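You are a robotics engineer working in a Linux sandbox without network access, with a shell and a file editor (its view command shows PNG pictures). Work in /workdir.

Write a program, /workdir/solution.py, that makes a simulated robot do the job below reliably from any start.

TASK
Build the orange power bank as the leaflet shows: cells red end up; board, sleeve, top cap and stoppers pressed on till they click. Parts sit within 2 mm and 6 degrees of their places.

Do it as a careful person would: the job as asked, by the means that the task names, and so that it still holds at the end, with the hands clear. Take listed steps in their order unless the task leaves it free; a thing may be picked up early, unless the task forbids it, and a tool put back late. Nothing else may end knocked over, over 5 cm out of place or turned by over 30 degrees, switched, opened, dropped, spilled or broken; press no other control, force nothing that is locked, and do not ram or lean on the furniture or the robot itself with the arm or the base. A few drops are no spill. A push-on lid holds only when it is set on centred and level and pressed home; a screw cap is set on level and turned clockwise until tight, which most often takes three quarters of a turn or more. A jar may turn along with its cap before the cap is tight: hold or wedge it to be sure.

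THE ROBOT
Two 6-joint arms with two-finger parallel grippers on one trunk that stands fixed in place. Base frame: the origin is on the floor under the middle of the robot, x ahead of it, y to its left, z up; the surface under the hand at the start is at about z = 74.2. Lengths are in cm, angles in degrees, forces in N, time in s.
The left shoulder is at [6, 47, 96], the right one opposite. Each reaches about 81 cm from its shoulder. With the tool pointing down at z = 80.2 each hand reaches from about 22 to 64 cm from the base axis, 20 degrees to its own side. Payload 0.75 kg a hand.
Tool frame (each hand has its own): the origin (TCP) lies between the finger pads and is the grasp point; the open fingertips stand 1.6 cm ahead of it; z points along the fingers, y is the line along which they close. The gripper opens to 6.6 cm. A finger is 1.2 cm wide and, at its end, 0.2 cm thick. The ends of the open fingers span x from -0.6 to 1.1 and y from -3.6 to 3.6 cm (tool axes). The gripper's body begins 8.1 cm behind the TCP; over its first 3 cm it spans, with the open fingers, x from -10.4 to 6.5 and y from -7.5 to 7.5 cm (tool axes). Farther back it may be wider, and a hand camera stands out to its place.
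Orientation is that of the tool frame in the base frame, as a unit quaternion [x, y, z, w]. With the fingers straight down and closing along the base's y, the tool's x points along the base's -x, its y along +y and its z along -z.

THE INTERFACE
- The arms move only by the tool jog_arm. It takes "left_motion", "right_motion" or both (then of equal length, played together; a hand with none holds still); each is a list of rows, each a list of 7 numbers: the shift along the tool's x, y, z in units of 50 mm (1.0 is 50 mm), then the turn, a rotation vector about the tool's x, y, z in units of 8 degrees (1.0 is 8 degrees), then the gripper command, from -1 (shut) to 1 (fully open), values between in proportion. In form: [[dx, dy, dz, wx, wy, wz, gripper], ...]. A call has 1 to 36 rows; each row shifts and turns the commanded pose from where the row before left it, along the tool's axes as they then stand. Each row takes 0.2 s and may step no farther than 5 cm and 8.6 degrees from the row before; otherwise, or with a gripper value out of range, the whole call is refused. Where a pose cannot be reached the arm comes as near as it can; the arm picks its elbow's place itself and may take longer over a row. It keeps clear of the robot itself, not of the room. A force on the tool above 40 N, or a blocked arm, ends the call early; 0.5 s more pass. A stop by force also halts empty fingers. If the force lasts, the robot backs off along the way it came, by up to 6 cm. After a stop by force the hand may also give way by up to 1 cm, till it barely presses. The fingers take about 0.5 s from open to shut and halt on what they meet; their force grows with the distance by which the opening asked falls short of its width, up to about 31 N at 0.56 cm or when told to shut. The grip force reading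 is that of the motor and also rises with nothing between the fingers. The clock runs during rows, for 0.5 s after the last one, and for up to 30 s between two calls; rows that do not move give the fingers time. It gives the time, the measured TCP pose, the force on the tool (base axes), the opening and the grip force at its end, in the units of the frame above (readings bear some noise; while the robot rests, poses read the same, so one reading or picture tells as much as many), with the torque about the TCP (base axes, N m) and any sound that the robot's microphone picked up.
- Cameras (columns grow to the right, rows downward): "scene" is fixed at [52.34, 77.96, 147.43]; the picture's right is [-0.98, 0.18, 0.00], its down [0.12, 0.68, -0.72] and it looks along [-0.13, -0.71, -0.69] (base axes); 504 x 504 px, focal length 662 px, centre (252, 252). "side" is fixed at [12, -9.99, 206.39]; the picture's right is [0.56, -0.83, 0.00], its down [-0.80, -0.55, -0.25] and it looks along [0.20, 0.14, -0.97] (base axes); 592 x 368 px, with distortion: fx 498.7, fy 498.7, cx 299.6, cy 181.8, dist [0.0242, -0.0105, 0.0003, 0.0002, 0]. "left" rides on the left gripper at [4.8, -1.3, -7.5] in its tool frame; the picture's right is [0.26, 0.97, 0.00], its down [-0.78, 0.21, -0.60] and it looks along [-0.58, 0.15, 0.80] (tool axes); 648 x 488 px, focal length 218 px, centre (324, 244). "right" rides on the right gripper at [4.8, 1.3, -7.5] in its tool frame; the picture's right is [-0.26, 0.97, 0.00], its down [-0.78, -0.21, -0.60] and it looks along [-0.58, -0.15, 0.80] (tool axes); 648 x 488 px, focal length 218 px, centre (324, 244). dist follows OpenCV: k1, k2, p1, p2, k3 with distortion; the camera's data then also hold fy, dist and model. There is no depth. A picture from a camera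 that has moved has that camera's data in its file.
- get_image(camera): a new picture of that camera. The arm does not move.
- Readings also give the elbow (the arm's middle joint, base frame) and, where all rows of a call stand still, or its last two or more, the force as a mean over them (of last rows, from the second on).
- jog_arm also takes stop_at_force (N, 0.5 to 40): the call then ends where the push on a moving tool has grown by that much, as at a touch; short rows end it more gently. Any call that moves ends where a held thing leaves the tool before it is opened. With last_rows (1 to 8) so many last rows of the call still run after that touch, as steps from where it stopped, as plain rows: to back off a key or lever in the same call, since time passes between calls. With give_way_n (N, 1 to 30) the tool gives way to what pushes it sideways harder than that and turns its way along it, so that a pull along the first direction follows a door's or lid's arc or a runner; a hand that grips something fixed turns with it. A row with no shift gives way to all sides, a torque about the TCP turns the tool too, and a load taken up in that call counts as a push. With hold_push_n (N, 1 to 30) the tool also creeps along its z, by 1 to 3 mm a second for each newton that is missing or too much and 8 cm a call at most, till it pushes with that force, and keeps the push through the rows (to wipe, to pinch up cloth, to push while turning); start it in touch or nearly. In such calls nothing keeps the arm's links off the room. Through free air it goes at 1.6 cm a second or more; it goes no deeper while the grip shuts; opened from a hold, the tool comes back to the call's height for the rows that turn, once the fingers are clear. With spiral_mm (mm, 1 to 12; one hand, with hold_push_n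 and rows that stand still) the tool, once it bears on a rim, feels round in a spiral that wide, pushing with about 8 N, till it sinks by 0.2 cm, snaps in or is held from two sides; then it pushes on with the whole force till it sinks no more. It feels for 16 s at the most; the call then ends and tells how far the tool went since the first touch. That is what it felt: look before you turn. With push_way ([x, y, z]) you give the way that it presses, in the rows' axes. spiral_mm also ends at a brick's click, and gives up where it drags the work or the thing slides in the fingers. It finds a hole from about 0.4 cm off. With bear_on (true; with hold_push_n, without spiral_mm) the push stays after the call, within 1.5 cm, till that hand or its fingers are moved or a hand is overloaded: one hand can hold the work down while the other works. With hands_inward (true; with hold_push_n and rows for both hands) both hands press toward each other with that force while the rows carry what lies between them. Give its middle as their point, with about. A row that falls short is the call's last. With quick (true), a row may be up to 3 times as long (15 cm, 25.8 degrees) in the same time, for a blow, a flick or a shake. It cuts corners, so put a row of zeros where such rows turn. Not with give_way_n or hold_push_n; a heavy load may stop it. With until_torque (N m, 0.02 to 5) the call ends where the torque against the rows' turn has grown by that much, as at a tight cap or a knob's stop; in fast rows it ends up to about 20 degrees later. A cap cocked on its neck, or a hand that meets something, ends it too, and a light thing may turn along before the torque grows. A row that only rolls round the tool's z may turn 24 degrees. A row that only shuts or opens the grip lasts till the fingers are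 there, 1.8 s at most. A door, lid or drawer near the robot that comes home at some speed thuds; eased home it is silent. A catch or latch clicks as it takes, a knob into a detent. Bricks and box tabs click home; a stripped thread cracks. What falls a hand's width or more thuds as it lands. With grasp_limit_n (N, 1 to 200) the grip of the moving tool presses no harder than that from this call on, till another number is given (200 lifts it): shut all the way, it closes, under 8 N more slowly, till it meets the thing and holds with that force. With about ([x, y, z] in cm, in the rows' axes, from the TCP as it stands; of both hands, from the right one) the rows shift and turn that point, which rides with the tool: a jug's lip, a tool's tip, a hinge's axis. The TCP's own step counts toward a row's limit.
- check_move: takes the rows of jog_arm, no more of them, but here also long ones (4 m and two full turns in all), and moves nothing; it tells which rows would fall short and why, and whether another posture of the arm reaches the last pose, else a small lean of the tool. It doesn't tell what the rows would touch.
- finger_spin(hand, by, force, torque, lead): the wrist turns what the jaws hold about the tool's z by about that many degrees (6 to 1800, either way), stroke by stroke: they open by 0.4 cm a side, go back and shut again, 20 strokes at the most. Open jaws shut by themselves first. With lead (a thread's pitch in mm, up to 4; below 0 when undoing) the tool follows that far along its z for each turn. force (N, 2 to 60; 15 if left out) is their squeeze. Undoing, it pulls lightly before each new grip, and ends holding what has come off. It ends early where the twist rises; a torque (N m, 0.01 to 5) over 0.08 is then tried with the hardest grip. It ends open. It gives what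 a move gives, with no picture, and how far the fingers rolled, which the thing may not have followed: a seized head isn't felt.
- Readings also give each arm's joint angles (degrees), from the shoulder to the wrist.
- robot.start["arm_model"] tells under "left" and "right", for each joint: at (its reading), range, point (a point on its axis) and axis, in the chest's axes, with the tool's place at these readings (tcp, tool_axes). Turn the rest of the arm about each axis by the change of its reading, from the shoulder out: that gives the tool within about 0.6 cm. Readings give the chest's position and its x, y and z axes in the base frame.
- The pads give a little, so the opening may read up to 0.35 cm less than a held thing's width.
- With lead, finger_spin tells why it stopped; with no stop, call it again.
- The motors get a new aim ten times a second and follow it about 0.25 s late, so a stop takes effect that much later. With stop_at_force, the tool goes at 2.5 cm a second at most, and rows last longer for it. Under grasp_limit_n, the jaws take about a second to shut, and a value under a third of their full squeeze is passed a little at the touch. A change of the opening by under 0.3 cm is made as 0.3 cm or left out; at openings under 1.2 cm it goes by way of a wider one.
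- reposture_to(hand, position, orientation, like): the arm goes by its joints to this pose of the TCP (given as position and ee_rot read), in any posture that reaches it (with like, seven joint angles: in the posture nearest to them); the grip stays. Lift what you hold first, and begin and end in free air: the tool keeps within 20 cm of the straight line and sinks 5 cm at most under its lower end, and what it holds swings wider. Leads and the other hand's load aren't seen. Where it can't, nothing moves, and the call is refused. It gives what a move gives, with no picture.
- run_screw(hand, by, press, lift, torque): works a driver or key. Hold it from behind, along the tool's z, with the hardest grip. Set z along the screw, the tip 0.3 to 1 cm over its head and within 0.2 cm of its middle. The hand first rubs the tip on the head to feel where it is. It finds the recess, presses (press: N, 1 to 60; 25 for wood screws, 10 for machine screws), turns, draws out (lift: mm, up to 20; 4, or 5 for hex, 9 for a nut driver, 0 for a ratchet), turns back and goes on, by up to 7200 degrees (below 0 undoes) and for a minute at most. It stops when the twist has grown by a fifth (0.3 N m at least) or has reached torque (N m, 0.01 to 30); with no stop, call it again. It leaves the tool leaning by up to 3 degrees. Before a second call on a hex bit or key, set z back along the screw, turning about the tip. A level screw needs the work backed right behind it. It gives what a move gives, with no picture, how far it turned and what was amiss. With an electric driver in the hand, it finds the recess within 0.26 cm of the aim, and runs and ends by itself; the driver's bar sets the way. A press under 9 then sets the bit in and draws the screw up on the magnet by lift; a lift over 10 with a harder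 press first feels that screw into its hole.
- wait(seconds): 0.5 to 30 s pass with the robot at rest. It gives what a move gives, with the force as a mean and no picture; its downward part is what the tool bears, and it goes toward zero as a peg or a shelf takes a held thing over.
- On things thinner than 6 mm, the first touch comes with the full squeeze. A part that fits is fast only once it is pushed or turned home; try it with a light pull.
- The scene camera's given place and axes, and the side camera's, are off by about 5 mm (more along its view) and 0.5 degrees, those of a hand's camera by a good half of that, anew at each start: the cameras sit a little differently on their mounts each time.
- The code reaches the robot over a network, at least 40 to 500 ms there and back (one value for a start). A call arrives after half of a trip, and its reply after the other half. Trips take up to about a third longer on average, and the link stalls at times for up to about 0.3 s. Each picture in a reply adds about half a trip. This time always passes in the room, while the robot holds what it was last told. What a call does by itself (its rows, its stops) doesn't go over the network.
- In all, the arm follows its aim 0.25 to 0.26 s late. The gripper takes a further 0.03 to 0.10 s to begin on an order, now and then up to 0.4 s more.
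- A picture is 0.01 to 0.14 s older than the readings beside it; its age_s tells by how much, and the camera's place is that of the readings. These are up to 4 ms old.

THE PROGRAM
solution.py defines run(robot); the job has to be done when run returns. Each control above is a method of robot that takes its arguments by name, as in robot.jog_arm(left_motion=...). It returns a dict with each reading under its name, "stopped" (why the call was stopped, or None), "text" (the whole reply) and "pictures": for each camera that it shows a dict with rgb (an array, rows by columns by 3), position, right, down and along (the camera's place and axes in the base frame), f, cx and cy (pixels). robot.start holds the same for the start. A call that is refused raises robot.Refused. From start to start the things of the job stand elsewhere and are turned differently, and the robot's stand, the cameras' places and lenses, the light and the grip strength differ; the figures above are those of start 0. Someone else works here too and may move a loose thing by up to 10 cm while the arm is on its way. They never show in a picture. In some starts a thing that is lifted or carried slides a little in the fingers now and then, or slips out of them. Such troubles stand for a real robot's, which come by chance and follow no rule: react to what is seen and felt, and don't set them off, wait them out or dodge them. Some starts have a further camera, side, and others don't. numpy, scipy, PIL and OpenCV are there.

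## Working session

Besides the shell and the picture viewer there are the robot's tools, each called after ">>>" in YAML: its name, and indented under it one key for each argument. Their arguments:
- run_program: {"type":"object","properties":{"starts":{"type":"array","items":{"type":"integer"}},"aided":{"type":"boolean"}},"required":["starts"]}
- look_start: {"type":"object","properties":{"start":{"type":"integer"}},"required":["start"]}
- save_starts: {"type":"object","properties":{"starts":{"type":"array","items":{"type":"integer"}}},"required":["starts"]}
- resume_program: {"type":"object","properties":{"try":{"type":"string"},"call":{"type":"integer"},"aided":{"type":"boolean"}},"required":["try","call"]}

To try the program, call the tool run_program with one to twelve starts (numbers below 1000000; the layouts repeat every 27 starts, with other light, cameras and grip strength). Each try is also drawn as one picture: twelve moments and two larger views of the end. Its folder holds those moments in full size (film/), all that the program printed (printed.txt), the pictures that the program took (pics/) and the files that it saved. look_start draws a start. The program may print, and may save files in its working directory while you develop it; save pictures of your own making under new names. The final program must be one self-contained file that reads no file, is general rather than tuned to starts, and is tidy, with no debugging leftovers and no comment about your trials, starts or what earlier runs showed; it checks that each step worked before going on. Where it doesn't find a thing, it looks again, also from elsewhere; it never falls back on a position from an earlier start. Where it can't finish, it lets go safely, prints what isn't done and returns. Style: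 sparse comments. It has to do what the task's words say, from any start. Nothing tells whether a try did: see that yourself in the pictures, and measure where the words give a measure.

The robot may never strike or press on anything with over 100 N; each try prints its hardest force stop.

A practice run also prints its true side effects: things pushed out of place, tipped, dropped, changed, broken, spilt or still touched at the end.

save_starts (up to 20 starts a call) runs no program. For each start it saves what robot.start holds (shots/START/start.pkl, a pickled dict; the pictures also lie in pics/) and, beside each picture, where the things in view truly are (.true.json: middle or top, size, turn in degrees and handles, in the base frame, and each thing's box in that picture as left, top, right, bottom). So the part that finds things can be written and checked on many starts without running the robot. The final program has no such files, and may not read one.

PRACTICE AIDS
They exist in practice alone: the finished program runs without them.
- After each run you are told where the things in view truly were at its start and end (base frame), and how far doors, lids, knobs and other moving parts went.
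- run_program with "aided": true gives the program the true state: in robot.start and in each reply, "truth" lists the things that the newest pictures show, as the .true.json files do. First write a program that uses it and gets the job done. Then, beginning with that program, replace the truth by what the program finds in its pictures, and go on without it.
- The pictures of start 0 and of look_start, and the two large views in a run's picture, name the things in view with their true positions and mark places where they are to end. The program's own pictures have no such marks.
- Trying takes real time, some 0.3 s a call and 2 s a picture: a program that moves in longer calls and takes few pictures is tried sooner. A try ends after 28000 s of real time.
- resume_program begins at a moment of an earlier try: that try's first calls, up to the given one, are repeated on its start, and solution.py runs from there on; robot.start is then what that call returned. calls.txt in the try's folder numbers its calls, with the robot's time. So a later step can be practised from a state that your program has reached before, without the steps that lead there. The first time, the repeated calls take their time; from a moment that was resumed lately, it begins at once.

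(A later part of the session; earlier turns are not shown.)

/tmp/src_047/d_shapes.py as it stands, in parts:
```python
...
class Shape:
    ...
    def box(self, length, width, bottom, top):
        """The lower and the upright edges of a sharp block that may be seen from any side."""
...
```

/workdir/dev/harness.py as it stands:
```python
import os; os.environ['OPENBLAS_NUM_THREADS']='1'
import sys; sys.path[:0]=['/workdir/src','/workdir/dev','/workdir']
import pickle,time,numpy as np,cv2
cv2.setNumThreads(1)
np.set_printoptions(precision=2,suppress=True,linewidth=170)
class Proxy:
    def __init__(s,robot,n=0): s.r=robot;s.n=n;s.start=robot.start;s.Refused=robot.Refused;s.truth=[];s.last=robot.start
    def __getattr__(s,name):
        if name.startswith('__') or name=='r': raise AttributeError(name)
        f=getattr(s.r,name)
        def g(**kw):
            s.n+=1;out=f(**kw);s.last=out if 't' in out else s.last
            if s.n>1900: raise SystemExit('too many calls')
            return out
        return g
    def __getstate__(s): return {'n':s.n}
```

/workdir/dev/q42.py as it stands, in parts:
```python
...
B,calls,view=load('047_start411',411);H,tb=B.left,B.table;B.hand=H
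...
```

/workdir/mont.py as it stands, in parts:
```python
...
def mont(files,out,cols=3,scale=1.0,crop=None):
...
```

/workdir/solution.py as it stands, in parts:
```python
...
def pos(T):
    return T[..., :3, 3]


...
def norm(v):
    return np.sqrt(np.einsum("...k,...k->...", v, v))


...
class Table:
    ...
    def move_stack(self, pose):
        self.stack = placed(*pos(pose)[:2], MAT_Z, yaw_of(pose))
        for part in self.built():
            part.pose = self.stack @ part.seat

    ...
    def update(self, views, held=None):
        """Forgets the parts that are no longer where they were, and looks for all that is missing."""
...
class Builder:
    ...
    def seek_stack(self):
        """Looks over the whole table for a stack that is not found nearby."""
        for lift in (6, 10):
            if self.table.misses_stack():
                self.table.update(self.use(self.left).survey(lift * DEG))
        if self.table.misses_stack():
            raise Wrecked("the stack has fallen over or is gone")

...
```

```bash
cd /workdir; python build.py && python dev/lint.py; cp solution.py /tmp/final_050.py; diff /tmp/final_046.py solution.py; cd dev; cat > q43.py <<'E'
from q42 import *
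tb.levelled=True
def trial(name,cs):
    views=[view(c) for c in cs];H.survey=lambda lift:views;before=tb.stack.copy()
    tb.update(views[:4])
    try: B.seek_stack();print(name,'stands',pos(tb.stack))
    except Wrecked as w: print(name,'wrecked:',w)
    tb.move_stack(before)
after=[c for c in calls if c>540]
print(after[:40])
trial('before',[495,509,537,512])
trial('fallen',after[:4]+after[4:18])
E
timeout 300 python q43.py
```

```text
2481 lines
long []
30a31,38
> class NoStack(Failed):
>     """The stack is not seen under the hand."""
> 
> 
> class Wrecked(Exception):
>     """There is nothing left to build on."""
> 
> 
1350c1358
<         clouds = hand_clouds(max(self.grip, self.opening))
---
>         """Points on the hand and on what it holds; on empty fingers also where they are told to go."""
1352,1353c1360,1361
<             clouds.append((apply(self.hold, self.held.shape.surface), 0.0))
<         return clouds
---
>             return hand_clouds(self.opening) + [(apply(self.hold, self.held.shape.surface), 0.0)]
>         return hand_clouds(self.opening) + hand_clouds(self.grip)[:1]
1930a1939,1942
>     def misses_stack(self):
>         built = self.built()
>         return built and self.is_gone(merged(built), self.stack, self.views, *built)
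> 
1949c1961
<         if built and self.is_gone(merged(built), self.stack, views, *built):
---
>         if self.misses_stack():
2203c2215
<             raise Failed("the stack is not where it was")
---
>             raise NoStack("the stack is not where it was")
2411a2424,2431
>     def seek_stack(self):
>         """Looks over the whole table for a stack that is not found nearby."""
>         for lift in (6, 10):
>             if self.table.misses_stack():
>                 self.table.update(self.use(self.left).survey(lift * DEG))
>         if self.table.misses_stack():
>             raise Wrecked("the stack has fallen over or is gone")
> 
2429a2450
>                     print(f"At {step.name}: {trouble}. Looking again.")
2430a2452,2453
>                 if isinstance(trouble, NoStack):
>                     self.seek_stack()
2453a2477,2478
>     except Wrecked as failure:
>         print(f"Stopped: {failure}. The power bank is not built.")
[545, 547, 549, 551, 553, 555, 558, 560, 563, 565, 567, 569, 572, 574, 576, 578, 581, 583, 585, 587, 590, 592, 594, 596, 598, 600, 602, 604, 606, 608, 610, 612, 614, 616, 619, 621, 624, 626, 630, 641]
before stands [30.51  6.9  74.2 ]
fallen wrecked: the stack has fallen over or is gone
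```

>>> run_program:
  starts: [438,417,418,419,420,421,422,423,424,425,426,427]
  aided: false

```text
start 438: the program ran to its end; ended at 783 s after 512 calls; force stops 0; side effects: none; picture: runs/050_start438/film.png
truly, at the start (base frame, cm): cell carrier middle [45.9, 17.2, 75.4], turned -125.0 degrees; lithium cell middle [61.4, 46.5, 74.9], turned 178.0 degrees; lithium cell middle [54.2, 19.2, 77.4], turned -70.0 degrees; lithium cell middle [49.1, 4.3, 77.4], turned -38.0 degrees; lithium cell middle [35.2, 26.5, 77.4], turned 27.0 degrees; lithium cell middle [36.8, 22.0, 77.4], turned 106.0 degrees; lithium cell middle [30.7, 22.7, 77.4], turned 177.0 degrees; contact frame middle [42.4, 1.8, 74.8], turned -73.0 degrees; charger board middle [42.6, -6.7, 75.0], turned -155.0 degrees; case sleeve middle [57.3, 2.9, 76.8], turned 89.0 degrees; top cap middle [38.2, 34.2, 74.7], turned -176.0 degrees; dust stopper middle [29.1, 2.5, 74.8], turned -42.0 degrees; dust stopper middle [57.5, 14.1, 74.8], turned -80.0 degrees; upper cover middle [33.5, -14.0, 74.7], turned -90.0 degrees; lower cover middle [33.5, -24.0, 74.7], turned -90.0 degrees; board cleaner bottle middle [20.0, 71.3, 103.4], turned 0.0 degrees
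truly, at the end (base frame, cm): cell carrier middle [43.1, 16.0, 75.4], turned -61.0 degrees; lithium cell middle [43.0, 18.4, 77.9], turned 167.0 degrees; lithium cell middle [41.1, 17.3, 77.9], turned -96.0 degrees; lithium cell middle [45.2, 14.6, 77.9], turned -95.0 degrees; lithium cell middle [44.1, 16.5, 77.9], turned 87.0 degrees; lithium cell middle [43.3, 13.5, 77.9], turned 85.0 degrees; lithium cell middle [42.2, 15.4, 77.9], turned 174.0 degrees; contact frame middle [43.1, 15.9, 81.3], turned -60.0 degrees; charger board middle [43.1, 15.9, 82.5], turned -60.0 degrees; case sleeve middle [43.1, 16.0, 79.1], turned 120.0 degrees; top cap middle [43.1, 16.0, 83.4], turned 120.0 degrees; dust stopper middle [44.1, 14.2, 84.0], turned -60.0 degrees; dust stopper middle [42.1, 17.7, 84.0], turned -61.0 degrees; speaker box middle [33.5, -37.0, 75.2], turned -90.0 degrees; board cleaner bottle middle [20.0, 71.3, 103.4], turned 0.0 degrees; camera window middle [33.0, -31.0, 75.1], turned -90.0 degrees
The power bank is built.

start 417: the program ran to its end; ended at 1189 s after 672 calls; force stops 0; side effects: none; picture: runs/050_start417/film.png
truly, at the start (base frame, cm): cell carrier middle [50.9, 15.5, 75.4], turned 19.0 degrees; lithium cell middle [56.2, 47.7, 77.4], turned -75.0 degrees; lithium cell middle [63.1, 21.5, 77.4], turned -39.0 degrees; lithium cell middle [49.8, 25.5, 77.4], turned 115.0 degrees; lithium cell middle [37.7, 39.8, 77.4], turned 161.0 degrees; lithium cell middle [31.3, 37.5, 77.4], turned 42.0 degrees; lithium cell middle [41.7, 19.3, 77.4], turned -9.0 degrees; contact frame middle [52.0, 3.9, 74.8], turned -85.0 degrees; charger board middle [38.9, 10.4, 75.0], turned -80.0 degrees; case sleeve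 middle [61.1, 5.8, 76.8], turned -90.0 degrees; top cap middle [46.3, 48.8, 74.7], turned 89.0 degrees; dust stopper middle [37.7, -2.7, 74.8], turned -139.0 degrees; dust stopper middle [44.7, 1.9, 74.8], turned 173.0 degrees; upper cover middle [33.5, -9.0, 74.7], turned -90.0 degrees; lower cover middle [33.5, -19.0, 74.7], turned -90.0 degrees; back shell middle [50.5, -9.5, 75.1], turned -90.0 degrees
truly, at the end (base frame, cm): cell carrier middle [39.5, 29.0, 75.4], turned 179.0 degrees; lithium cell middle [41.8, 30.0, 77.9], turned 87.0 degrees; lithium cell middle [37.4, 30.1, 77.9], turned -107.0 degrees; lithium cell middle [39.5, 27.9, 77.9], turned 113.0 degrees; lithium cell middle [39.6, 30.1, 77.9], turned 159.0 degrees; lithium cell middle [41.7, 27.9, 77.9], turned 19.0 degrees; contact frame middle [39.6, 29.0, 81.3], turned -1.0 degrees; charger board middle [39.6, 29.0, 82.5], turned 179.0 degrees; case sleeve middle [39.5, 29.0, 79.0], turned -1.0 degrees; top cap middle [39.5, 29.0, 83.4], turned 179.0 degrees; dust stopper middle [41.5, 28.9, 84.0], turned 179.0 degrees; dust stopper middle [37.5, 29.0, 84.0], turned -180.0 degrees; speaker box middle [33.5, -32.0, 75.2], turned -90.0 degrees; camera window middle [33.0, -26.0, 75.1], turned -90.0 degrees; lower cover middle [33.5, -19.0, 74.7], turned -90.0 degrees; board cleaner bottle middle [20.0, 76.3, 103.4], turned 0.0 degrees
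At carrier: the carrier is not where it was. Looking again.
At cell 6: the cell did not come up with the hand. Looking again.
The power bank is built.

start 418: the program ran to its end; ended at 913 s after 532 calls; force stops 0; side effects: none; picture: runs/050_start418/film.png
truly, at the start (base frame, cm): cell carrier middle [50.1, 12.2, 75.4], turned 14.0 degrees; lithium cell middle [47.0, 34.5, 77.4], turned -90.0 degrees; lithium cell middle [57.0, 28.9, 77.4], turned 108.0 degrees; lithium cell middle [43.3, 18.7, 77.4], turned -133.0 degrees; lithium cell middle [38.0, 37.0, 77.4], turned 179.0 degrees; lithium cell middle [35.8, 32.8, 77.4], turned 71.0 degrees; lithium cell middle [37.7, 21.6, 77.4], turned 87.0 degrees; contact frame middle [42.0, -0.1, 74.8], turned -103.0 degrees; charger board middle [30.6, -2.7, 75.4], turned -50.0 degrees; case sleeve middle [58.1, -2.3, 76.8], turned 61.0 degrees; top cap middle [29.0, 32.3, 74.7], turned -103.0 degrees; dust stopper middle [48.1, 2.1, 74.8], turned 65.0 degrees; dust stopper middle [43.1, 6.8, 74.8], turned -63.0 degrees; upper cover middle [28.5, -14.0, 74.7], turned -90.0 degrees; back shell middle [45.5, -14.5, 75.1], turned -90.0 degrees; flex cable middle [40.0, -24.0, 74.8], turned -90.0 degrees
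truly, at the end (base frame, cm): cell carrier middle [38.1, 14.5, 75.4], turned 104.0 degrees; lithium cell middle [39.7, 12.6, 77.9], turned 103.0 degrees; lithium cell middle [37.5, 12.1, 77.9], turned -163.0 degrees; lithium cell middle [39.1, 14.7, 77.9], turned 163.0 degrees; lithium cell middle [38.7, 16.8, 77.9], turned -19.0 degrees; lithium cell middle [36.5, 16.3, 77.9], turned 76.0 degrees; contact frame middle [38.1, 14.4, 81.3], turned -76.0 degrees; charger board middle [38.1, 14.4, 82.5], turned -77.0 degrees; case sleeve middle [38.1, 14.5, 79.1], turned 104.0 degrees; top cap middle [38.1, 14.5, 83.4], turned -76.0 degrees; dust stopper middle [38.5, 12.5, 84.0], turned 103.0 degrees; dust stopper middle [37.6, 16.4, 84.0], turned 104.0 degrees; speaker box middle [28.5, -37.0, 75.2], turned -90.0 degrees; camera window middle [28.0, -31.0, 75.1], turned -90.0 degrees; lower cover middle [28.5, -24.0, 74.7], turned -90.0 degrees; board cleaner bottle middle [15.0, 71.3, 103.4], turned 0.0 degrees
At sleeve: the sleeve is not where it was. Looking again.
The power bank is built.

start 419: the program ran to its end; ended at 962 s after 509 calls; force stops 0; side effects: none; picture: runs/050_start419/film.png
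truly, at the start (base frame, cm): cell carrier middle [42.8, 18.9, 75.4], turned -141.0 degrees; lithium cell middle [53.8, 30.0, 77.4], turned 82.0 degrees; lithium cell middle [54.1, 35.4, 77.4], turned 140.0 degrees; lithium cell middle [56.7, 12.1, 77.4], turned 180.0 degrees; lithium cell middle [31.9, 32.3, 77.4], turned 50.0 degrees; lithium cell middle [31.2, 37.4, 77.4], turned 164.0 degrees; lithium cell middle [36.1, 27.9, 77.4], turned -104.0 degrees; contact frame middle [53.5, 19.2, 74.8], turned 39.0 degrees; charger board middle [31.3, 15.9, 75.7], turned 41.0 degrees; case sleeve middle [44.1, 7.7, 76.8], turned -84.0 degrees; top cap middle [53.5, 45.5, 74.7], turned 95.0 degrees; dust stopper middle [26.2, 33.3, 74.8], turned 60.0 degrees; dust stopper middle [28.8, 5.8, 74.8], turned -98.0 degrees; upper cover middle [28.5, -9.0, 74.7], turned -90.0 degrees; back shell middle [45.5, -9.5, 75.1], turned -90.0 degrees; flex cable middle [40.0, -19.0, 74.8], turned -90.0 degrees
truly, at the end (base frame, cm): cell carrier middle [43.2, 18.5, 75.4], turned -140.0 degrees; lithium cell middle [40.8, 17.9, 77.9], turned -9.0 degrees; lithium cell middle [44.2, 20.7, 77.9], turned -178.0 degrees; lithium cell middle [42.2, 16.2, 77.9], turned -62.0 degrees; lithium cell middle [43.9, 17.6, 77.9], turned 39.0 degrees; lithium cell middle [45.6, 19.0, 77.9], turned -152.0 degrees; lithium cell middle [42.5, 19.3, 77.9], turned -105.0 degrees; contact frame middle [43.2, 18.5, 81.3], turned 40.0 degrees; charger board middle [43.2, 18.5, 82.5], turned 40.0 degrees; case sleeve middle [43.2, 18.5, 79.0], turned -140.0 degrees; top cap middle [43.2, 18.5, 83.4], turned -141.0 degrees; dust stopper middle [44.7, 19.8, 84.0], turned 40.0 degrees; dust stopper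 middle [41.7, 17.2, 84.0], turned -141.0 degrees; speaker box middle [28.5, -32.0, 75.2], turned -90.0 degrees; camera window middle [28.0, -26.0, 75.1], turned -90.0 degrees; lower cover middle [28.5, -19.0, 74.7], turned -90.0 degrees
The power bank is built.

start 420: the program ran to its end; ended at 863 s after 504 calls; force stops 0; side effects: none; picture: runs/050_start420/film.png
truly, at the start (base frame, cm): cell carrier middle [32.7, 8.7, 75.4], turned 60.0 degrees; lithium cell middle [48.8, 43.7, 77.4], turned 73.0 degrees; lithium cell middle [52.4, 35.3, 77.4], turned 110.0 degrees; lithium cell middle [42.0, -2.9, 77.4], turned 166.0 degrees; lithium cell middle [34.8, 43.0, 77.4], turned -24.0 degrees; lithium cell middle [36.0, 34.5, 77.4], turned 70.0 degrees; lithium cell middle [37.1, 20.5, 77.4], turned 58.0 degrees; contact frame middle [20.9, -0.6, 74.8], turned -169.0 degrees; charger board middle [48.8, 23.4, 75.0], turned 144.0 degrees; case sleeve middle [47.3, 3.3, 76.8], turned -95.0 degrees; top cap middle [22.7, 32.6, 74.7], turned -66.0 degrees; dust stopper middle [41.3, 20.5, 74.8], turned 45.0 degrees; dust stopper middle [33.1, 26.8, 74.8], turned 34.0 degrees; back shell middle [40.5, -9.5, 75.1], turned -90.0 degrees; upper cover middle [23.5, -9.0, 74.7], turned -90.0 degrees; flex cable middle [35.0, -19.0, 74.8], turned -90.0 degrees
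truly, at the end (base frame, cm): cell carrier middle [38.7, 13.5, 75.4], turned 104.0 degrees; lithium cell middle [37.1, 15.4, 77.9], turned 9.0 degrees; lithium cell middle [40.3, 11.7, 77.9], turned 84.0 degrees; lithium cell middle [39.3, 15.9, 77.9], turned 123.0 degrees; lithium cell middle [39.8, 13.8, 77.9], turned 2.0 degrees; lithium cell middle [37.7, 13.3, 77.9], turned 51.0 degrees; lithium cell middle [38.2, 11.1, 77.9], turned 27.0 degrees; contact frame middle [38.7, 13.6, 81.3], turned 104.0 degrees; charger board middle [38.7, 13.6, 82.5], turned -76.0 degrees; case sleeve middle [38.7, 13.5, 79.1], turned -76.0 degrees; top cap middle [38.7, 13.5, 83.4], turned 104.0 degrees; dust stopper middle [38.2, 15.5, 84.0], turned 105.0 degrees; dust stopper middle [39.2, 11.6, 84.0], turned 104.0 degrees; speaker box middle [23.5, -32.0, 75.2], turned -90.0 degrees; camera window middle [23.0, -26.0, 75.1], turned -90.0 degrees; lower cover middle [23.5, -19.0, 74.7], turned -90.0 degrees
The power bank is built.

start 421: the program ran to its end; ended at 1204 s after 563 calls; force stops 0; side effects: none; picture: runs/050_start421/film.png
truly, at the start (base frame, cm): cell carrier middle [38.7, 18.1, 75.4], turned 60.0 degrees; lithium cell middle [54.6, 28.7, 77.4], turned 137.0 degrees; lithium cell middle [45.8, 21.0, 77.4], turned -129.0 degrees; lithium cell middle [48.3, 9.2, 77.4], turned -73.0 degrees; lithium cell middle [43.7, 38.1, 77.4], turned -119.0 degrees; lithium cell middle [31.2, 29.8, 77.4], turned 3.0 degrees; lithium cell middle [45.9, -3.1, 77.4], turned -143.0 degrees; contact frame middle [54.8, 19.5, 74.8], turned 5.0 degrees; charger board middle [29.9, 22.1, 75.0], turned 15.0 degrees; case sleeve middle [55.0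, -3.1, 76.8], turned -151.0 degrees; top cap middle [32.5, 39.8, 74.7], turned -177.0 degrees; dust stopper middle [33.9, 11.2, 74.8], turned 111.0 degrees; dust stopper middle [42.1, 1.9, 74.8], turned -36.0 degrees; upper cover middle [28.5, -14.0, 74.7], turned -90.0 degrees; leaflet middle [73.2, 21.9, 87.3], turned -89.0 degrees; lower cover middle [28.5, -24.0, 74.7], turned -90.0 degrees
truly, at the end (base frame, cm): cell carrier middle [26.3, 4.6, 75.4], turned 135.0 degrees; lithium cell middle [24.0, 5.3, 77.9], turned 88.0 degrees; lithium cell middle [27.1, 2.3, 77.9], turned -146.0 degrees; lithium cell middle [28.6, 3.8, 77.9], turned 145.0 degrees; lithium cell middle [27.1, 5.3, 77.9], turned -52.0 degrees; lithium cell middle [25.5, 3.8, 77.9], turned -53.0 degrees; lithium cell middle [25.5, 6.9, 77.9], turned -174.0 degrees; contact frame middle [26.3, 4.6, 81.3], turned -45.0 degrees; charger board middle [26.3, 4.6, 82.5], turned -44.0 degrees; case sleeve middle [26.3, 4.6, 79.1], turned 135.0 degrees; top cap middle [26.3, 4.6, 83.4], turned 135.0 degrees; dust stopper middle [24.8, 6.0, 84.0], turned -44.0 degrees; dust stopper middle [27.7, 3.2, 84.0], turned -46.0 degrees; speaker box middle [28.5, -37.0, 75.2], turned -90.0 degrees; camera window middle [28.0, -31.0, 75.1], turned -90.0 degrees; board cleaner bottle middle [15.0, 71.3, 103.4], turned 0.0 degrees
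At cell 5: the fingers missed the cell. Looking again.
The power bank is built.

start 422: the program ran to its end; ended at 931 s after 530 calls; force stops 0; side effects: none; picture: runs/050_start422/film.png
truly, at the start (base frame, cm): cell carrier middle [52.5, 6.3, 75.4], turned -178.0 degrees; lithium cell middle [36.6, 31.7, 77.4], turned 28.0 degrees; lithium cell middle [47.0, 29.5, 77.4], turned -50.0 degrees; lithium cell middle [57.3, -4.7, 77.4], turned 142.0 degrees; lithium cell middle [29.7, 41.7, 77.4], turned -63.0 degrees; lithium cell middle [29.9, 25.6, 77.4], turned -93.0 degrees; lithium cell middle [35.0, 22.7, 77.4], turned 90.0 degrees; contact frame middle [33.0, -6.0, 74.8], turned 178.0 degrees; charger board middle [27.7, 11.3, 75.4], turned 155.0 degrees; case sleeve middle [42.0, 14.3, 76.8], turned -176.0 degrees; top cap middle [29.9, 34.0, 74.7], turned -104.0 degrees; dust stopper middle [51.6, 16.3, 74.8], turned -140.0 degrees; dust stopper middle [57.0, 23.9, 74.8], turned 13.0 degrees; upper cover middle [28.5, -14.0, 74.7], turned -90.0 degrees; back shell middle [45.5, -14.5, 75.1], turned -90.0 degrees; lower cover middle [28.5, -24.0, 74.7], turned -90.0 degrees
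truly, at the end (base frame, cm): cell carrier middle [52.4, 40.7, 75.4], turned -16.0 degrees; lithium cell middle [52.7, 41.8, 77.9], turned 125.0 degrees; lithium cell middle [54.2, 39.1, 77.9], turned -37.0 degrees; lithium cell middle [50.6, 42.4, 77.9], turned 79.0 degrees; lithium cell middle [54.8, 41.2, 77.9], turned -96.0 degrees; lithium cell middle [52.1, 39.7, 77.9], turned -80.0 degrees; lithium cell middle [50.0, 40.3, 77.9], turned 109.0 degrees; contact frame middle [52.4, 40.7, 81.3], turned -16.0 degrees; charger board middle [52.4, 40.7, 82.5], turned -16.0 degrees; case sleeve middle [52.4, 40.7, 79.1], turned -16.0 degrees; top cap middle [52.4, 40.7, 83.4], turned -16.0 degrees; dust stopper middle [54.3, 40.2, 84.0], turned 164.0 degrees; dust stopper middle [50.4, 41.3, 84.0], turned 164.0 degrees; speaker box middle [28.5, -37.0, 75.2], turned -90.0 degrees; camera window middle [28.0, -31.0, 75.1], turned -90.0 degrees; lower cover middle [28.5, -24.0, 74.7], turned -90.0 degrees
At cell 6: the fingers missed the cell. Looking again.
At sleeve: the sleeve is not where it was. Looking again.
The power bank is built.

start 423: the program ran to its end; ended at 882 s after 524 calls; force stops 0; side effects: none; picture: runs/050_start423/film.png
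truly, at the start (base frame, cm): cell carrier middle [54.4, 20.0, 75.4], turned -36.0 degrees; lithium cell middle [43.4, 43.2, 77.4], turned 60.0 degrees; lithium cell middle [54.4, 34.7, 77.4], turned 58.0 degrees; lithium cell middle [44.9, 0.5, 77.4], turned 3.0 degrees; lithium cell middle [34.9, 47.1, 77.4], turned 6.0 degrees; lithium cell middle [26.4, 41.6, 77.4], turned 134.0 degrees; lithium cell middle [40.4, 24.2, 77.4], turned -109.0 degrees; contact frame middle [25.7, 8.9, 74.8], turned 68.0 degrees; charger board middle [31.8, 22.1, 75.7], turned -5.0 degrees; case sleeve middle [38.1, 9.9, 76.8], turned 22.0 degrees; top cap middle [34.1, 34.9, 74.7], turned -107.0 degrees; dust stopper middle [32.4, 0.7, 74.8], turned 90.0 degrees; dust stopper middle [50.2, 6.4, 74.8], turned -103.0 degrees; upper cover middle [28.5, -9.0, 74.7], turned -90.0 degrees; lower cover middle [28.5, -19.0, 74.7], turned -90.0 degrees; back shell middle [45.5, -9.5, 75.1], turned -90.0 degrees
truly, at the end (base frame, cm): cell carrier middle [44.1, 18.6, 75.4], turned 58.0 degrees; lithium cell middle [45.0, 18.0, 77.9], turned 30.0 degrees; lithium cell middle [43.9, 16.2, 77.9], turned 9.0 degrees; lithium cell middle [42.0, 17.3, 77.9], turned 68.0 degrees; lithium cell middle [44.4, 21.0, 77.9], turned -157.0 degrees; lithium cell middle [43.1, 19.1, 77.9], turned 120.0 degrees; lithium cell middle [46.2, 19.9, 77.9], turned -14.0 degrees; contact frame middle [44.1, 18.6, 81.3], turned 58.0 degrees; charger board middle [44.1, 18.6, 82.5], turned 58.0 degrees; case sleeve middle [44.1, 18.6, 79.1], turned 58.0 degrees; top cap middle [44.1, 18.6, 83.4], turned -122.0 degrees; dust stopper middle [45.1, 20.3, 84.0], turned 58.0 degrees; dust stopper middle [43.0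, 16.9, 84.0], turned -122.0 degrees; speaker box middle [28.5, -32.0, 75.2], turned -90.0 degrees; camera window middle [28.0, -26.0, 75.1], turned -90.0 degrees; lower cover middle [28.5, -19.0, 74.7], turned -90.0 degrees
At sleeve: the sleeve is not where it was. Looking again.
The power bank is built.

start 424: the program ran to its end; ended at 751 s after 468 calls; force stops 0; side effects: none; picture: runs/050_start424/film.png
truly, at the start (base frame, cm): cell carrier middle [40.9, 18.7, 75.4], turned 175.0 degrees; lithium cell middle [43.5, 39.7, 77.4], turned 118.0 degrees; lithium cell middle [47.0, 29.5, 77.4], turned -50.0 degrees; lithium cell middle [58.3, 21.6, 77.4], turned 135.0 degrees; lithium cell middle [28.7, 42.5, 77.4], turned 44.0 degrees; lithium cell middle [32.4, 26.0, 77.4], turned 148.0 degrees; lithium cell middle [28.1, 17.2, 77.4], turned 124.0 degrees; contact frame middle [41.2, -5.2, 74.8], turned -98.0 degrees; charger board middle [37.9, 4.2, 75.0], turned -82.0 degrees; case sleeve middle [51.1, -0.9, 76.8], turned 86.0 degrees; top cap middle [54.6, 31.5, 74.7], turned 6.0 degrees; dust stopper middle [30.1, 22.2, 74.8], turned -52.0 degrees; dust stopper middle [52.4, 25.2, 74.8], turned -102.0 degrees; upper cover middle [28.5, -14.0, 74.7], turned -90.0 degrees; back shell middle [45.5, -14.5, 75.1], turned -90.0 degrees; flex cable middle [40.0, -24.0, 74.8], turned -90.0 degrees
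truly, at the end (base frame, cm): cell carrier middle [41.7, 18.2, 75.4], turned 177.0 degrees; lithium cell middle [41.7, 19.3, 77.9], turned -125.0 degrees; lithium cell middle [43.8, 17.0, 77.9], turned -36.0 degrees; lithium cell middle [43.9, 19.2, 77.9], turned -1.0 degrees; lithium cell middle [39.6, 19.4, 77.9], turned -99.0 degrees; lithium cell middle [41.6, 17.1, 77.9], turned 145.0 degrees; lithium cell middle [39.5, 17.2, 77.9], turned -14.0 degrees; charger board middle [41.7, 18.2, 82.5], turned 176.0 degrees; case sleeve middle [41.7, 18.2, 79.1], turned -3.0 degrees; top cap middle [41.7, 18.2, 83.5], turned -3.0 degrees; dust stopper middle [43.7, 18.1, 84.1], turned -3.0 degrees; dust stopper middle [39.7, 18.3, 84.1], turned 177.0 degrees; speaker box middle [28.5, -37.0, 75.2], turned -90.0 degrees; camera window middle [28.0, -31.0, 75.1], turned -90.0 degrees; board cleaner bottle middle [15.0, 71.3, 103.4], turned 0.0 degrees; lower cover middle [28.5, -24.0, 74.7], turned -90.0 degrees
The power bank is built.

start 425: the program ran to its end; ended at 755 s after 475 calls; force stops 0; side effects: none; picture: runs/050_start425/film.png
truly, at the start (base frame, cm): cell carrier middle [37.9, 17.4, 75.4], turned 165.0 degrees; lithium cell middle [53.1, 33.8, 77.4], turned -33.0 degrees; lithium cell middle [47.0, 29.5, 77.4], turned -50.0 degrees; lithium cell middle [41.7, 8.3, 77.4], turned 118.0 degrees; lithium cell middle [37.7, 31.9, 77.4], turned -108.0 degrees; lithium cell middle [36.9, 24.4, 77.4], turned 43.0 degrees; lithium cell middle [32.3, 4.3, 77.4], turned 126.0 degrees; contact frame middle [54.3, 18.6, 74.8], turned -56.0 degrees; charger board middle [42.6, -1.7, 75.0], turned -165.0 degrees; case sleeve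 middle [50.9, 6.6, 76.8], turned 179.0 degrees; top cap middle [29.2, 39.2, 74.7], turned -131.0 degrees; dust stopper middle [27.1, 26.8, 74.8], turned -16.0 degrees; dust stopper middle [34.2, -1.0, 74.8], turned 87.0 degrees; upper cover middle [28.5, -14.0, 74.7], turned -90.0 degrees; back shell middle [45.5, -14.5, 75.1], turned -90.0 degrees; flex cable middle [40.0, -24.0, 74.8], turned -90.0 degrees
truly, at the end (base frame, cm): cell carrier middle [26.6, 4.9, 75.4], turned 165.0 degrees; lithium cell middle [26.3, 3.9, 77.9], turned -80.0 degrees; lithium cell middle [29.0, 5.3, 77.9], turned 176.0 degrees; lithium cell middle [24.2, 4.4, 77.9], turned -32.0 degrees; lithium cell middle [28.4, 3.3, 77.9], turned -96.0 degrees; lithium cell middle [24.8, 6.5, 77.9], turned 89.0 degrees; contact frame middle [26.6, 4.9, 81.3], turned -16.0 degrees; charger board middle [26.6, 4.9, 82.5], turned 165.0 degrees; case sleeve middle [26.6, 4.9, 79.1], turned -16.0 degrees; top cap middle [26.6, 4.9, 83.4], turned 164.0 degrees; dust stopper middle [28.5, 4.4, 84.0], turned -15.0 degrees; dust stopper middle [24.7, 5.4, 84.0], turned 165.0 degrees; speaker box middle [28.5, -37.0, 75.2], turned -90.0 degrees; camera window middle [28.0, -31.0, 75.1], turned -90.0 degrees; lower cover middle [28.5, -24.0, 74.7], turned -90.0 degrees; board cleaner cap middle [15.0, 71.3, 111.6], turned 0.0 degrees
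The power bank is built.

start 426: the program ran to its end; ended at 1482 s after 654 calls; force stops 0; side effects: none; picture: runs/050_start426/film.png
truly, at the start (base frame, cm): cell carrier middle [47.1, 6.2, 75.4], turned -58.0 degrees; lithium cell middle [43.7, 37.9, 77.4], turned 88.0 degrees; lithium cell middle [47.0, 29.5, 77.4], turned -50.0 degrees; lithium cell middle [46.4, -6.2, 77.4], turned -138.0 degrees; lithium cell middle [38.0, 30.0, 77.4], turned -34.0 degrees; lithium cell middle [37.1, 21.8, 77.4], turned 162.0 degrees; lithium cell middle [26.7, 34.5, 77.4], turned 6.0 degrees; contact frame middle [37.4, -3.1, 74.8], turned 174.0 degrees; charger board middle [57.4, 4.0, 75.0], turned -17.0 degrees; case sleeve middle [55.8, 34.7, 76.8], turned -77.0 degrees; top cap middle [26.9, 22.2, 74.7], turned 91.0 degrees; dust stopper middle [36.9, 5.1, 74.8], turned -152.0 degrees; dust stopper middle [58.8, -2.0, 74.7], turned 0.0 degrees; upper cover middle [28.5, -14.0, 74.7], turned -90.0 degrees; back shell middle [45.5, -14.5, 75.1], turned -90.0 degrees; flex cable middle [40.0, -24.0, 74.8], turned -90.0 degrees
truly, at the end (base frame, cm): cell carrier middle [41.0, 12.5, 75.4], turned -28.0 degrees; lithium cell middle [41.5, 13.5, 77.9], turned -168.0 degrees; lithium cell middle [38.5, 12.6, 77.9], turned -44.0 degrees; lithium cell middle [40.4, 11.6, 77.9], turned -42.0 degrees; lithium cell middle [42.4, 10.5, 77.9], turned -178.0 degrees; lithium cell middle [43.4, 12.5, 77.9], turned -13.0 degrees; contact frame middle [41.0, 12.5, 81.3], turned 151.0 degrees; charger board middle [41.0, 12.5, 82.5], turned 151.0 degrees; case sleeve middle [41.0, 12.5, 79.1], turned -29.0 degrees; top cap middle [41.0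, 12.5, 83.4], turned 151.0 degrees; dust stopper middle [42.7, 11.6, 84.0], turned 151.0 degrees; dust stopper middle [39.2, 13.5, 84.0], turned -29.0 degrees; speaker box middle [28.5, -37.0, 75.2], turned -90.0 degrees; camera window middle [28.0, -31.0, 75.1], turned -90.0 degrees; board cleaner cap middle [15.0, 71.3, 111.6], turned 0.0 degrees; lower cover middle [28.5, -24.0, 74.7], turned -90.0 degrees
The power bank is built.

start 427: the program ran to its end; ended at 1349 s after 606 calls; force stops 0; side effects: none; picture: runs/050_start427/film.png
truly, at the start (base frame, cm): cell carrier middle [45.6, 7.3, 75.4], turned 7.0 degrees; lithium cell middle [48.0, 33.6, 77.4], turned -46.0 degrees; lithium cell middle [61.7, 33.3, 77.4], turned 147.0 degrees; lithium cell middle [49.8, 15.0, 77.4], turned -92.0 degrees; lithium cell middle [41.6, 41.6, 77.4], turned -27.0 degrees; lithium cell middle [54.7, 40.0, 77.4], turned 114.0 degrees; lithium cell middle [48.0, 28.4, 77.4], turned -76.0 degrees; contact frame middle [60.3, -4.5, 74.8], turned -20.0 degrees; charger board middle [56.1, 16.6, 75.0], turned 98.0 degrees; case sleeve middle [59.0, 5.1, 76.8], turned 59.0 degrees; top cap middle [39.6, 24.2, 74.7], turned 36.0 degrees; dust stopper middle [63.8, 15.9, 74.8], turned 62.0 degrees; dust stopper middle [48.3, -6.0, 74.8], turned -122.0 degrees; upper cover middle [38.5, -14.0, 74.7], turned -90.0 degrees; lower cover middle [38.5, -24.0, 74.7], turned -90.0 degrees; camera window middle [38.0, -31.0, 75.1], turned -90.0 degrees
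truly, at the end (base frame, cm): cell carrier middle [41.9, 33.4, 75.4], turned 166.0 degrees; lithium cell middle [39.5, 32.8, 77.9], turned -40.0 degrees; lithium cell middle [42.1, 34.4, 77.9], turned -62.0 degrees; lithium cell middle [41.6, 32.3, 77.9], turned -73.0 degrees; lithium cell middle [44.3, 33.9, 77.9], turned 109.0 degrees; lithium cell middle [40.0, 34.9, 77.9], turned 84.0 degrees; lithium cell middle [43.8, 31.8, 77.9], turned -45.0 degrees; contact frame middle [41.9, 33.4, 81.3], turned 166.0 degrees; charger board middle [41.9, 33.4, 82.5], turned -13.0 degrees; case sleeve middle [41.9, 33.4, 79.1], turned -14.0 degrees; top cap middle [41.9, 33.4, 83.4], turned -14.0 degrees; dust stopper middle [43.8, 32.9, 84.0], turned 166.0 degrees; dust stopper middle [39.9, 33.9, 84.0], turned -15.0 degrees; board cleaner bottle middle [25.0, 71.3, 103.4], turned 0.0 degrees; speaker box middle [38.5, -37.0, 75.2], turned -90.0 degrees; camera window middle [38.0, -31.0, 75.1], turned -90.0 degrees
At cell 1: the cell did not come up with the hand. Looking again.
The power bank is built.
```

```bash
cd /workdir; cmp solution.py /tmp/final_050.py && cmp solution.py runs/050_start427/solution.py && echo "final = tried"; cat > dev/q44.py <<'E'
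import glob,os,sys,cv2,numpy as np
sys.path.insert(0,'/workdir')
from mont import mont
out=[]
for run in sorted(glob.glob('/workdir/runs/050_start*')):
    pics=sorted([p for p in glob.glob(run+'/pics/*_left.png')],key=lambda p:int(os.path.basename(p).split('_')[0]))
    best=None
    for p in pics[15:]:
        im=cv2.imread(p);c=im[40:300,180:470].astype(int);b,g,r=c[...,0],c[...,1],c[...,2]
        green=((g>r+18)&(g>b+5)).astype(np.uint8)
        red=((r>g+40)&(r>b+40)&(abs(g-b)<28)&(r<235)&(g<0.55*r)).astype(np.uint8)
        red&=cv2.dilate(green,np.ones((15,15),np.uint8))
        n,l,s,ce=cv2.connectedComponentsWithStats(cv2.dilate(red,np.ones((3,3),np.uint8)))
        ok=[k for k in range(1,n) if s[k,4]>50]
        if ok:
            m=np.median(ce[ok],0);ok=[k for k in ok if np.linalg.norm(ce[k]-m)<75]
            sc=(min(len(ok),6),int(os.path.basename(p).split('_')[0]))
            if best is None or sc>best[0]: best=(sc,im,m+[180,40],p)
    sc,im,m,p=best;x,y=int(m[0]),int(max(m[1],100))
    c=cv2.resize(im[y-100:y+100,x-100:x+100],(360,360),interpolation=cv2.INTER_CUBIC);cv2.putText(c,run[-3:]+' '+os.path.basename(p),(3,18),0,.6,(0,255,255),2);out.append(c)
mont(out,'/workdir/v/a.png',4,1)
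E
python dev/q44.py; for s in 417 421 422 427; do echo $s; python - <<E
L=[l.split() for l in open('/workdir/runs/050_start$s/calls.txt')]
im=[(int(l[0]),float(l[1])) for l in L if 'get_image' in l]
print([t for k,(c,t) in enumerate(im[:-3]) if im[k+3][0]-c<=8 and (im[k-1][0]<c-3) and t<700])
E
done
```

```text
final = tried
417
[153.6, 531.2, 540.5]
421
[534.5]
422
[404.2, 412.5, 489.8]
427
[217.4, 227.3, 600.8, 612.7]
```

View /workdir/v/a.png

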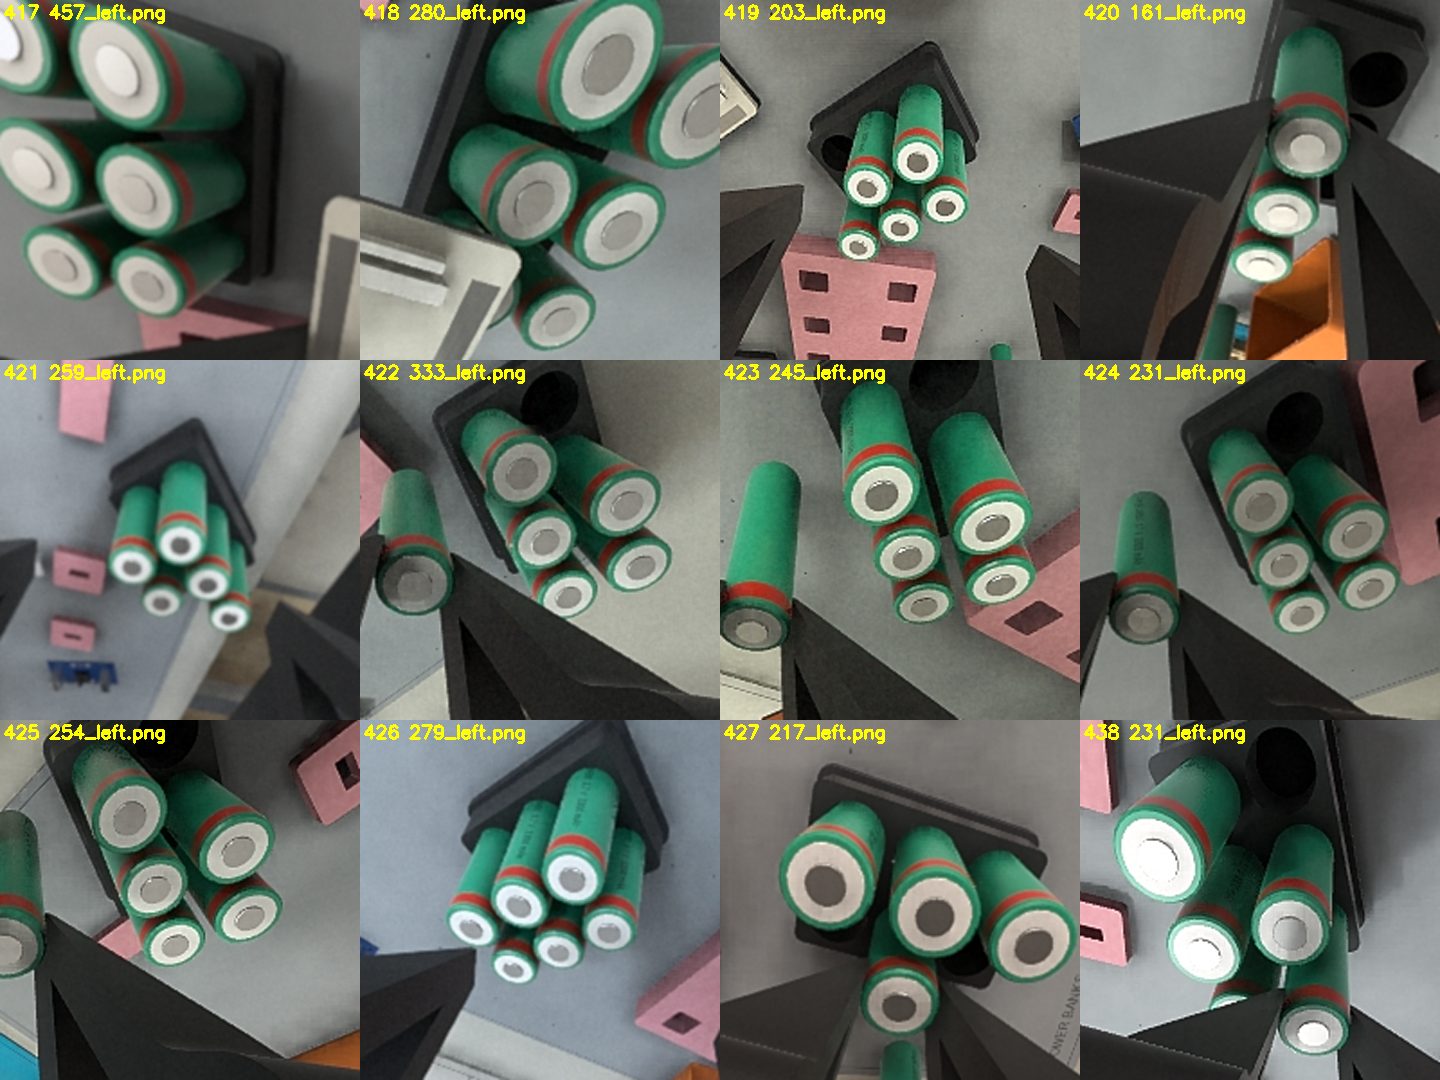

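```bash
cd /workdir; cat > dev/q45.py <<'E'
import glob,os,sys,cv2,numpy as np
sys.path.insert(0,'/workdir')
from mont import mont
def pics(s):
    run=f'/workdir/runs/050_start{s}'
    calls=[l.split() for l in open(run+'/calls.txt') if 'get_image' in l]
    P=sorted([p for p in glob.glob(run+'/pics/*.png') if not os.path.basename(p).startswith('000')],key=lambda p:int(os.path.basename(p).split('_')[0]))
    return [(float(c[1]),p) for c,p in zip(calls,P)]
def lab(s,t,p,box,size):
    im=cv2.resize(cv2.imread(p)[box[1]:box[3],box[0]:box[2]],size,interpolation=cv2.INTER_AREA);cv2.putText(im,f'{s} {t:.0f}s',(3,16),0,.55,(0,255,255),2);return im
out=[]
for s in (419,420,421,427,438):
    L=pics(s);sc=[]
    for t,p in L:
        c=cv2.imread(p)[0:320,150:500].astype(int);b,g,r=c[...,0],c[...,1],c[...,2]
        green=((g>r+18)&(g>b+5)).astype(np.uint8);white=((r>170)&(g>170)&(b>160)).astype(np.uint8)
        cl=cv2.morphologyEx(green,cv2.MORPH_CLOSE,np.ones((41,41),np.uint8))
        n,l,st,ce=cv2.connectedComponentsWithStats(white&cl)
        sc.append(int(((st[1:,4]>120)&(st[1:,4]<1800)).sum()))
    last=max(k for k in range(len(L)) if sc[k]>=4)
    for t,p in L[last-4:last+1]: out.append(lab(s,t,p,(150,0,500,320),(300,274)))
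mont(out,'/workdir/v/a.png',5,1)
out=[]
for s,t0 in ((417,531.2),(421,534.5),(422,404.2),(427,217.4)):
    L=pics(s);k=[t for t,_ in L].index(t0)
    for t,p in L[k-2:k+4]: out.append(lab(s,t,p,(120,0,530,380),(260,241)))
mont(out,'/workdir/v/b.png',6,1)
E
python dev/q45.py
```

```text
(no output)
```

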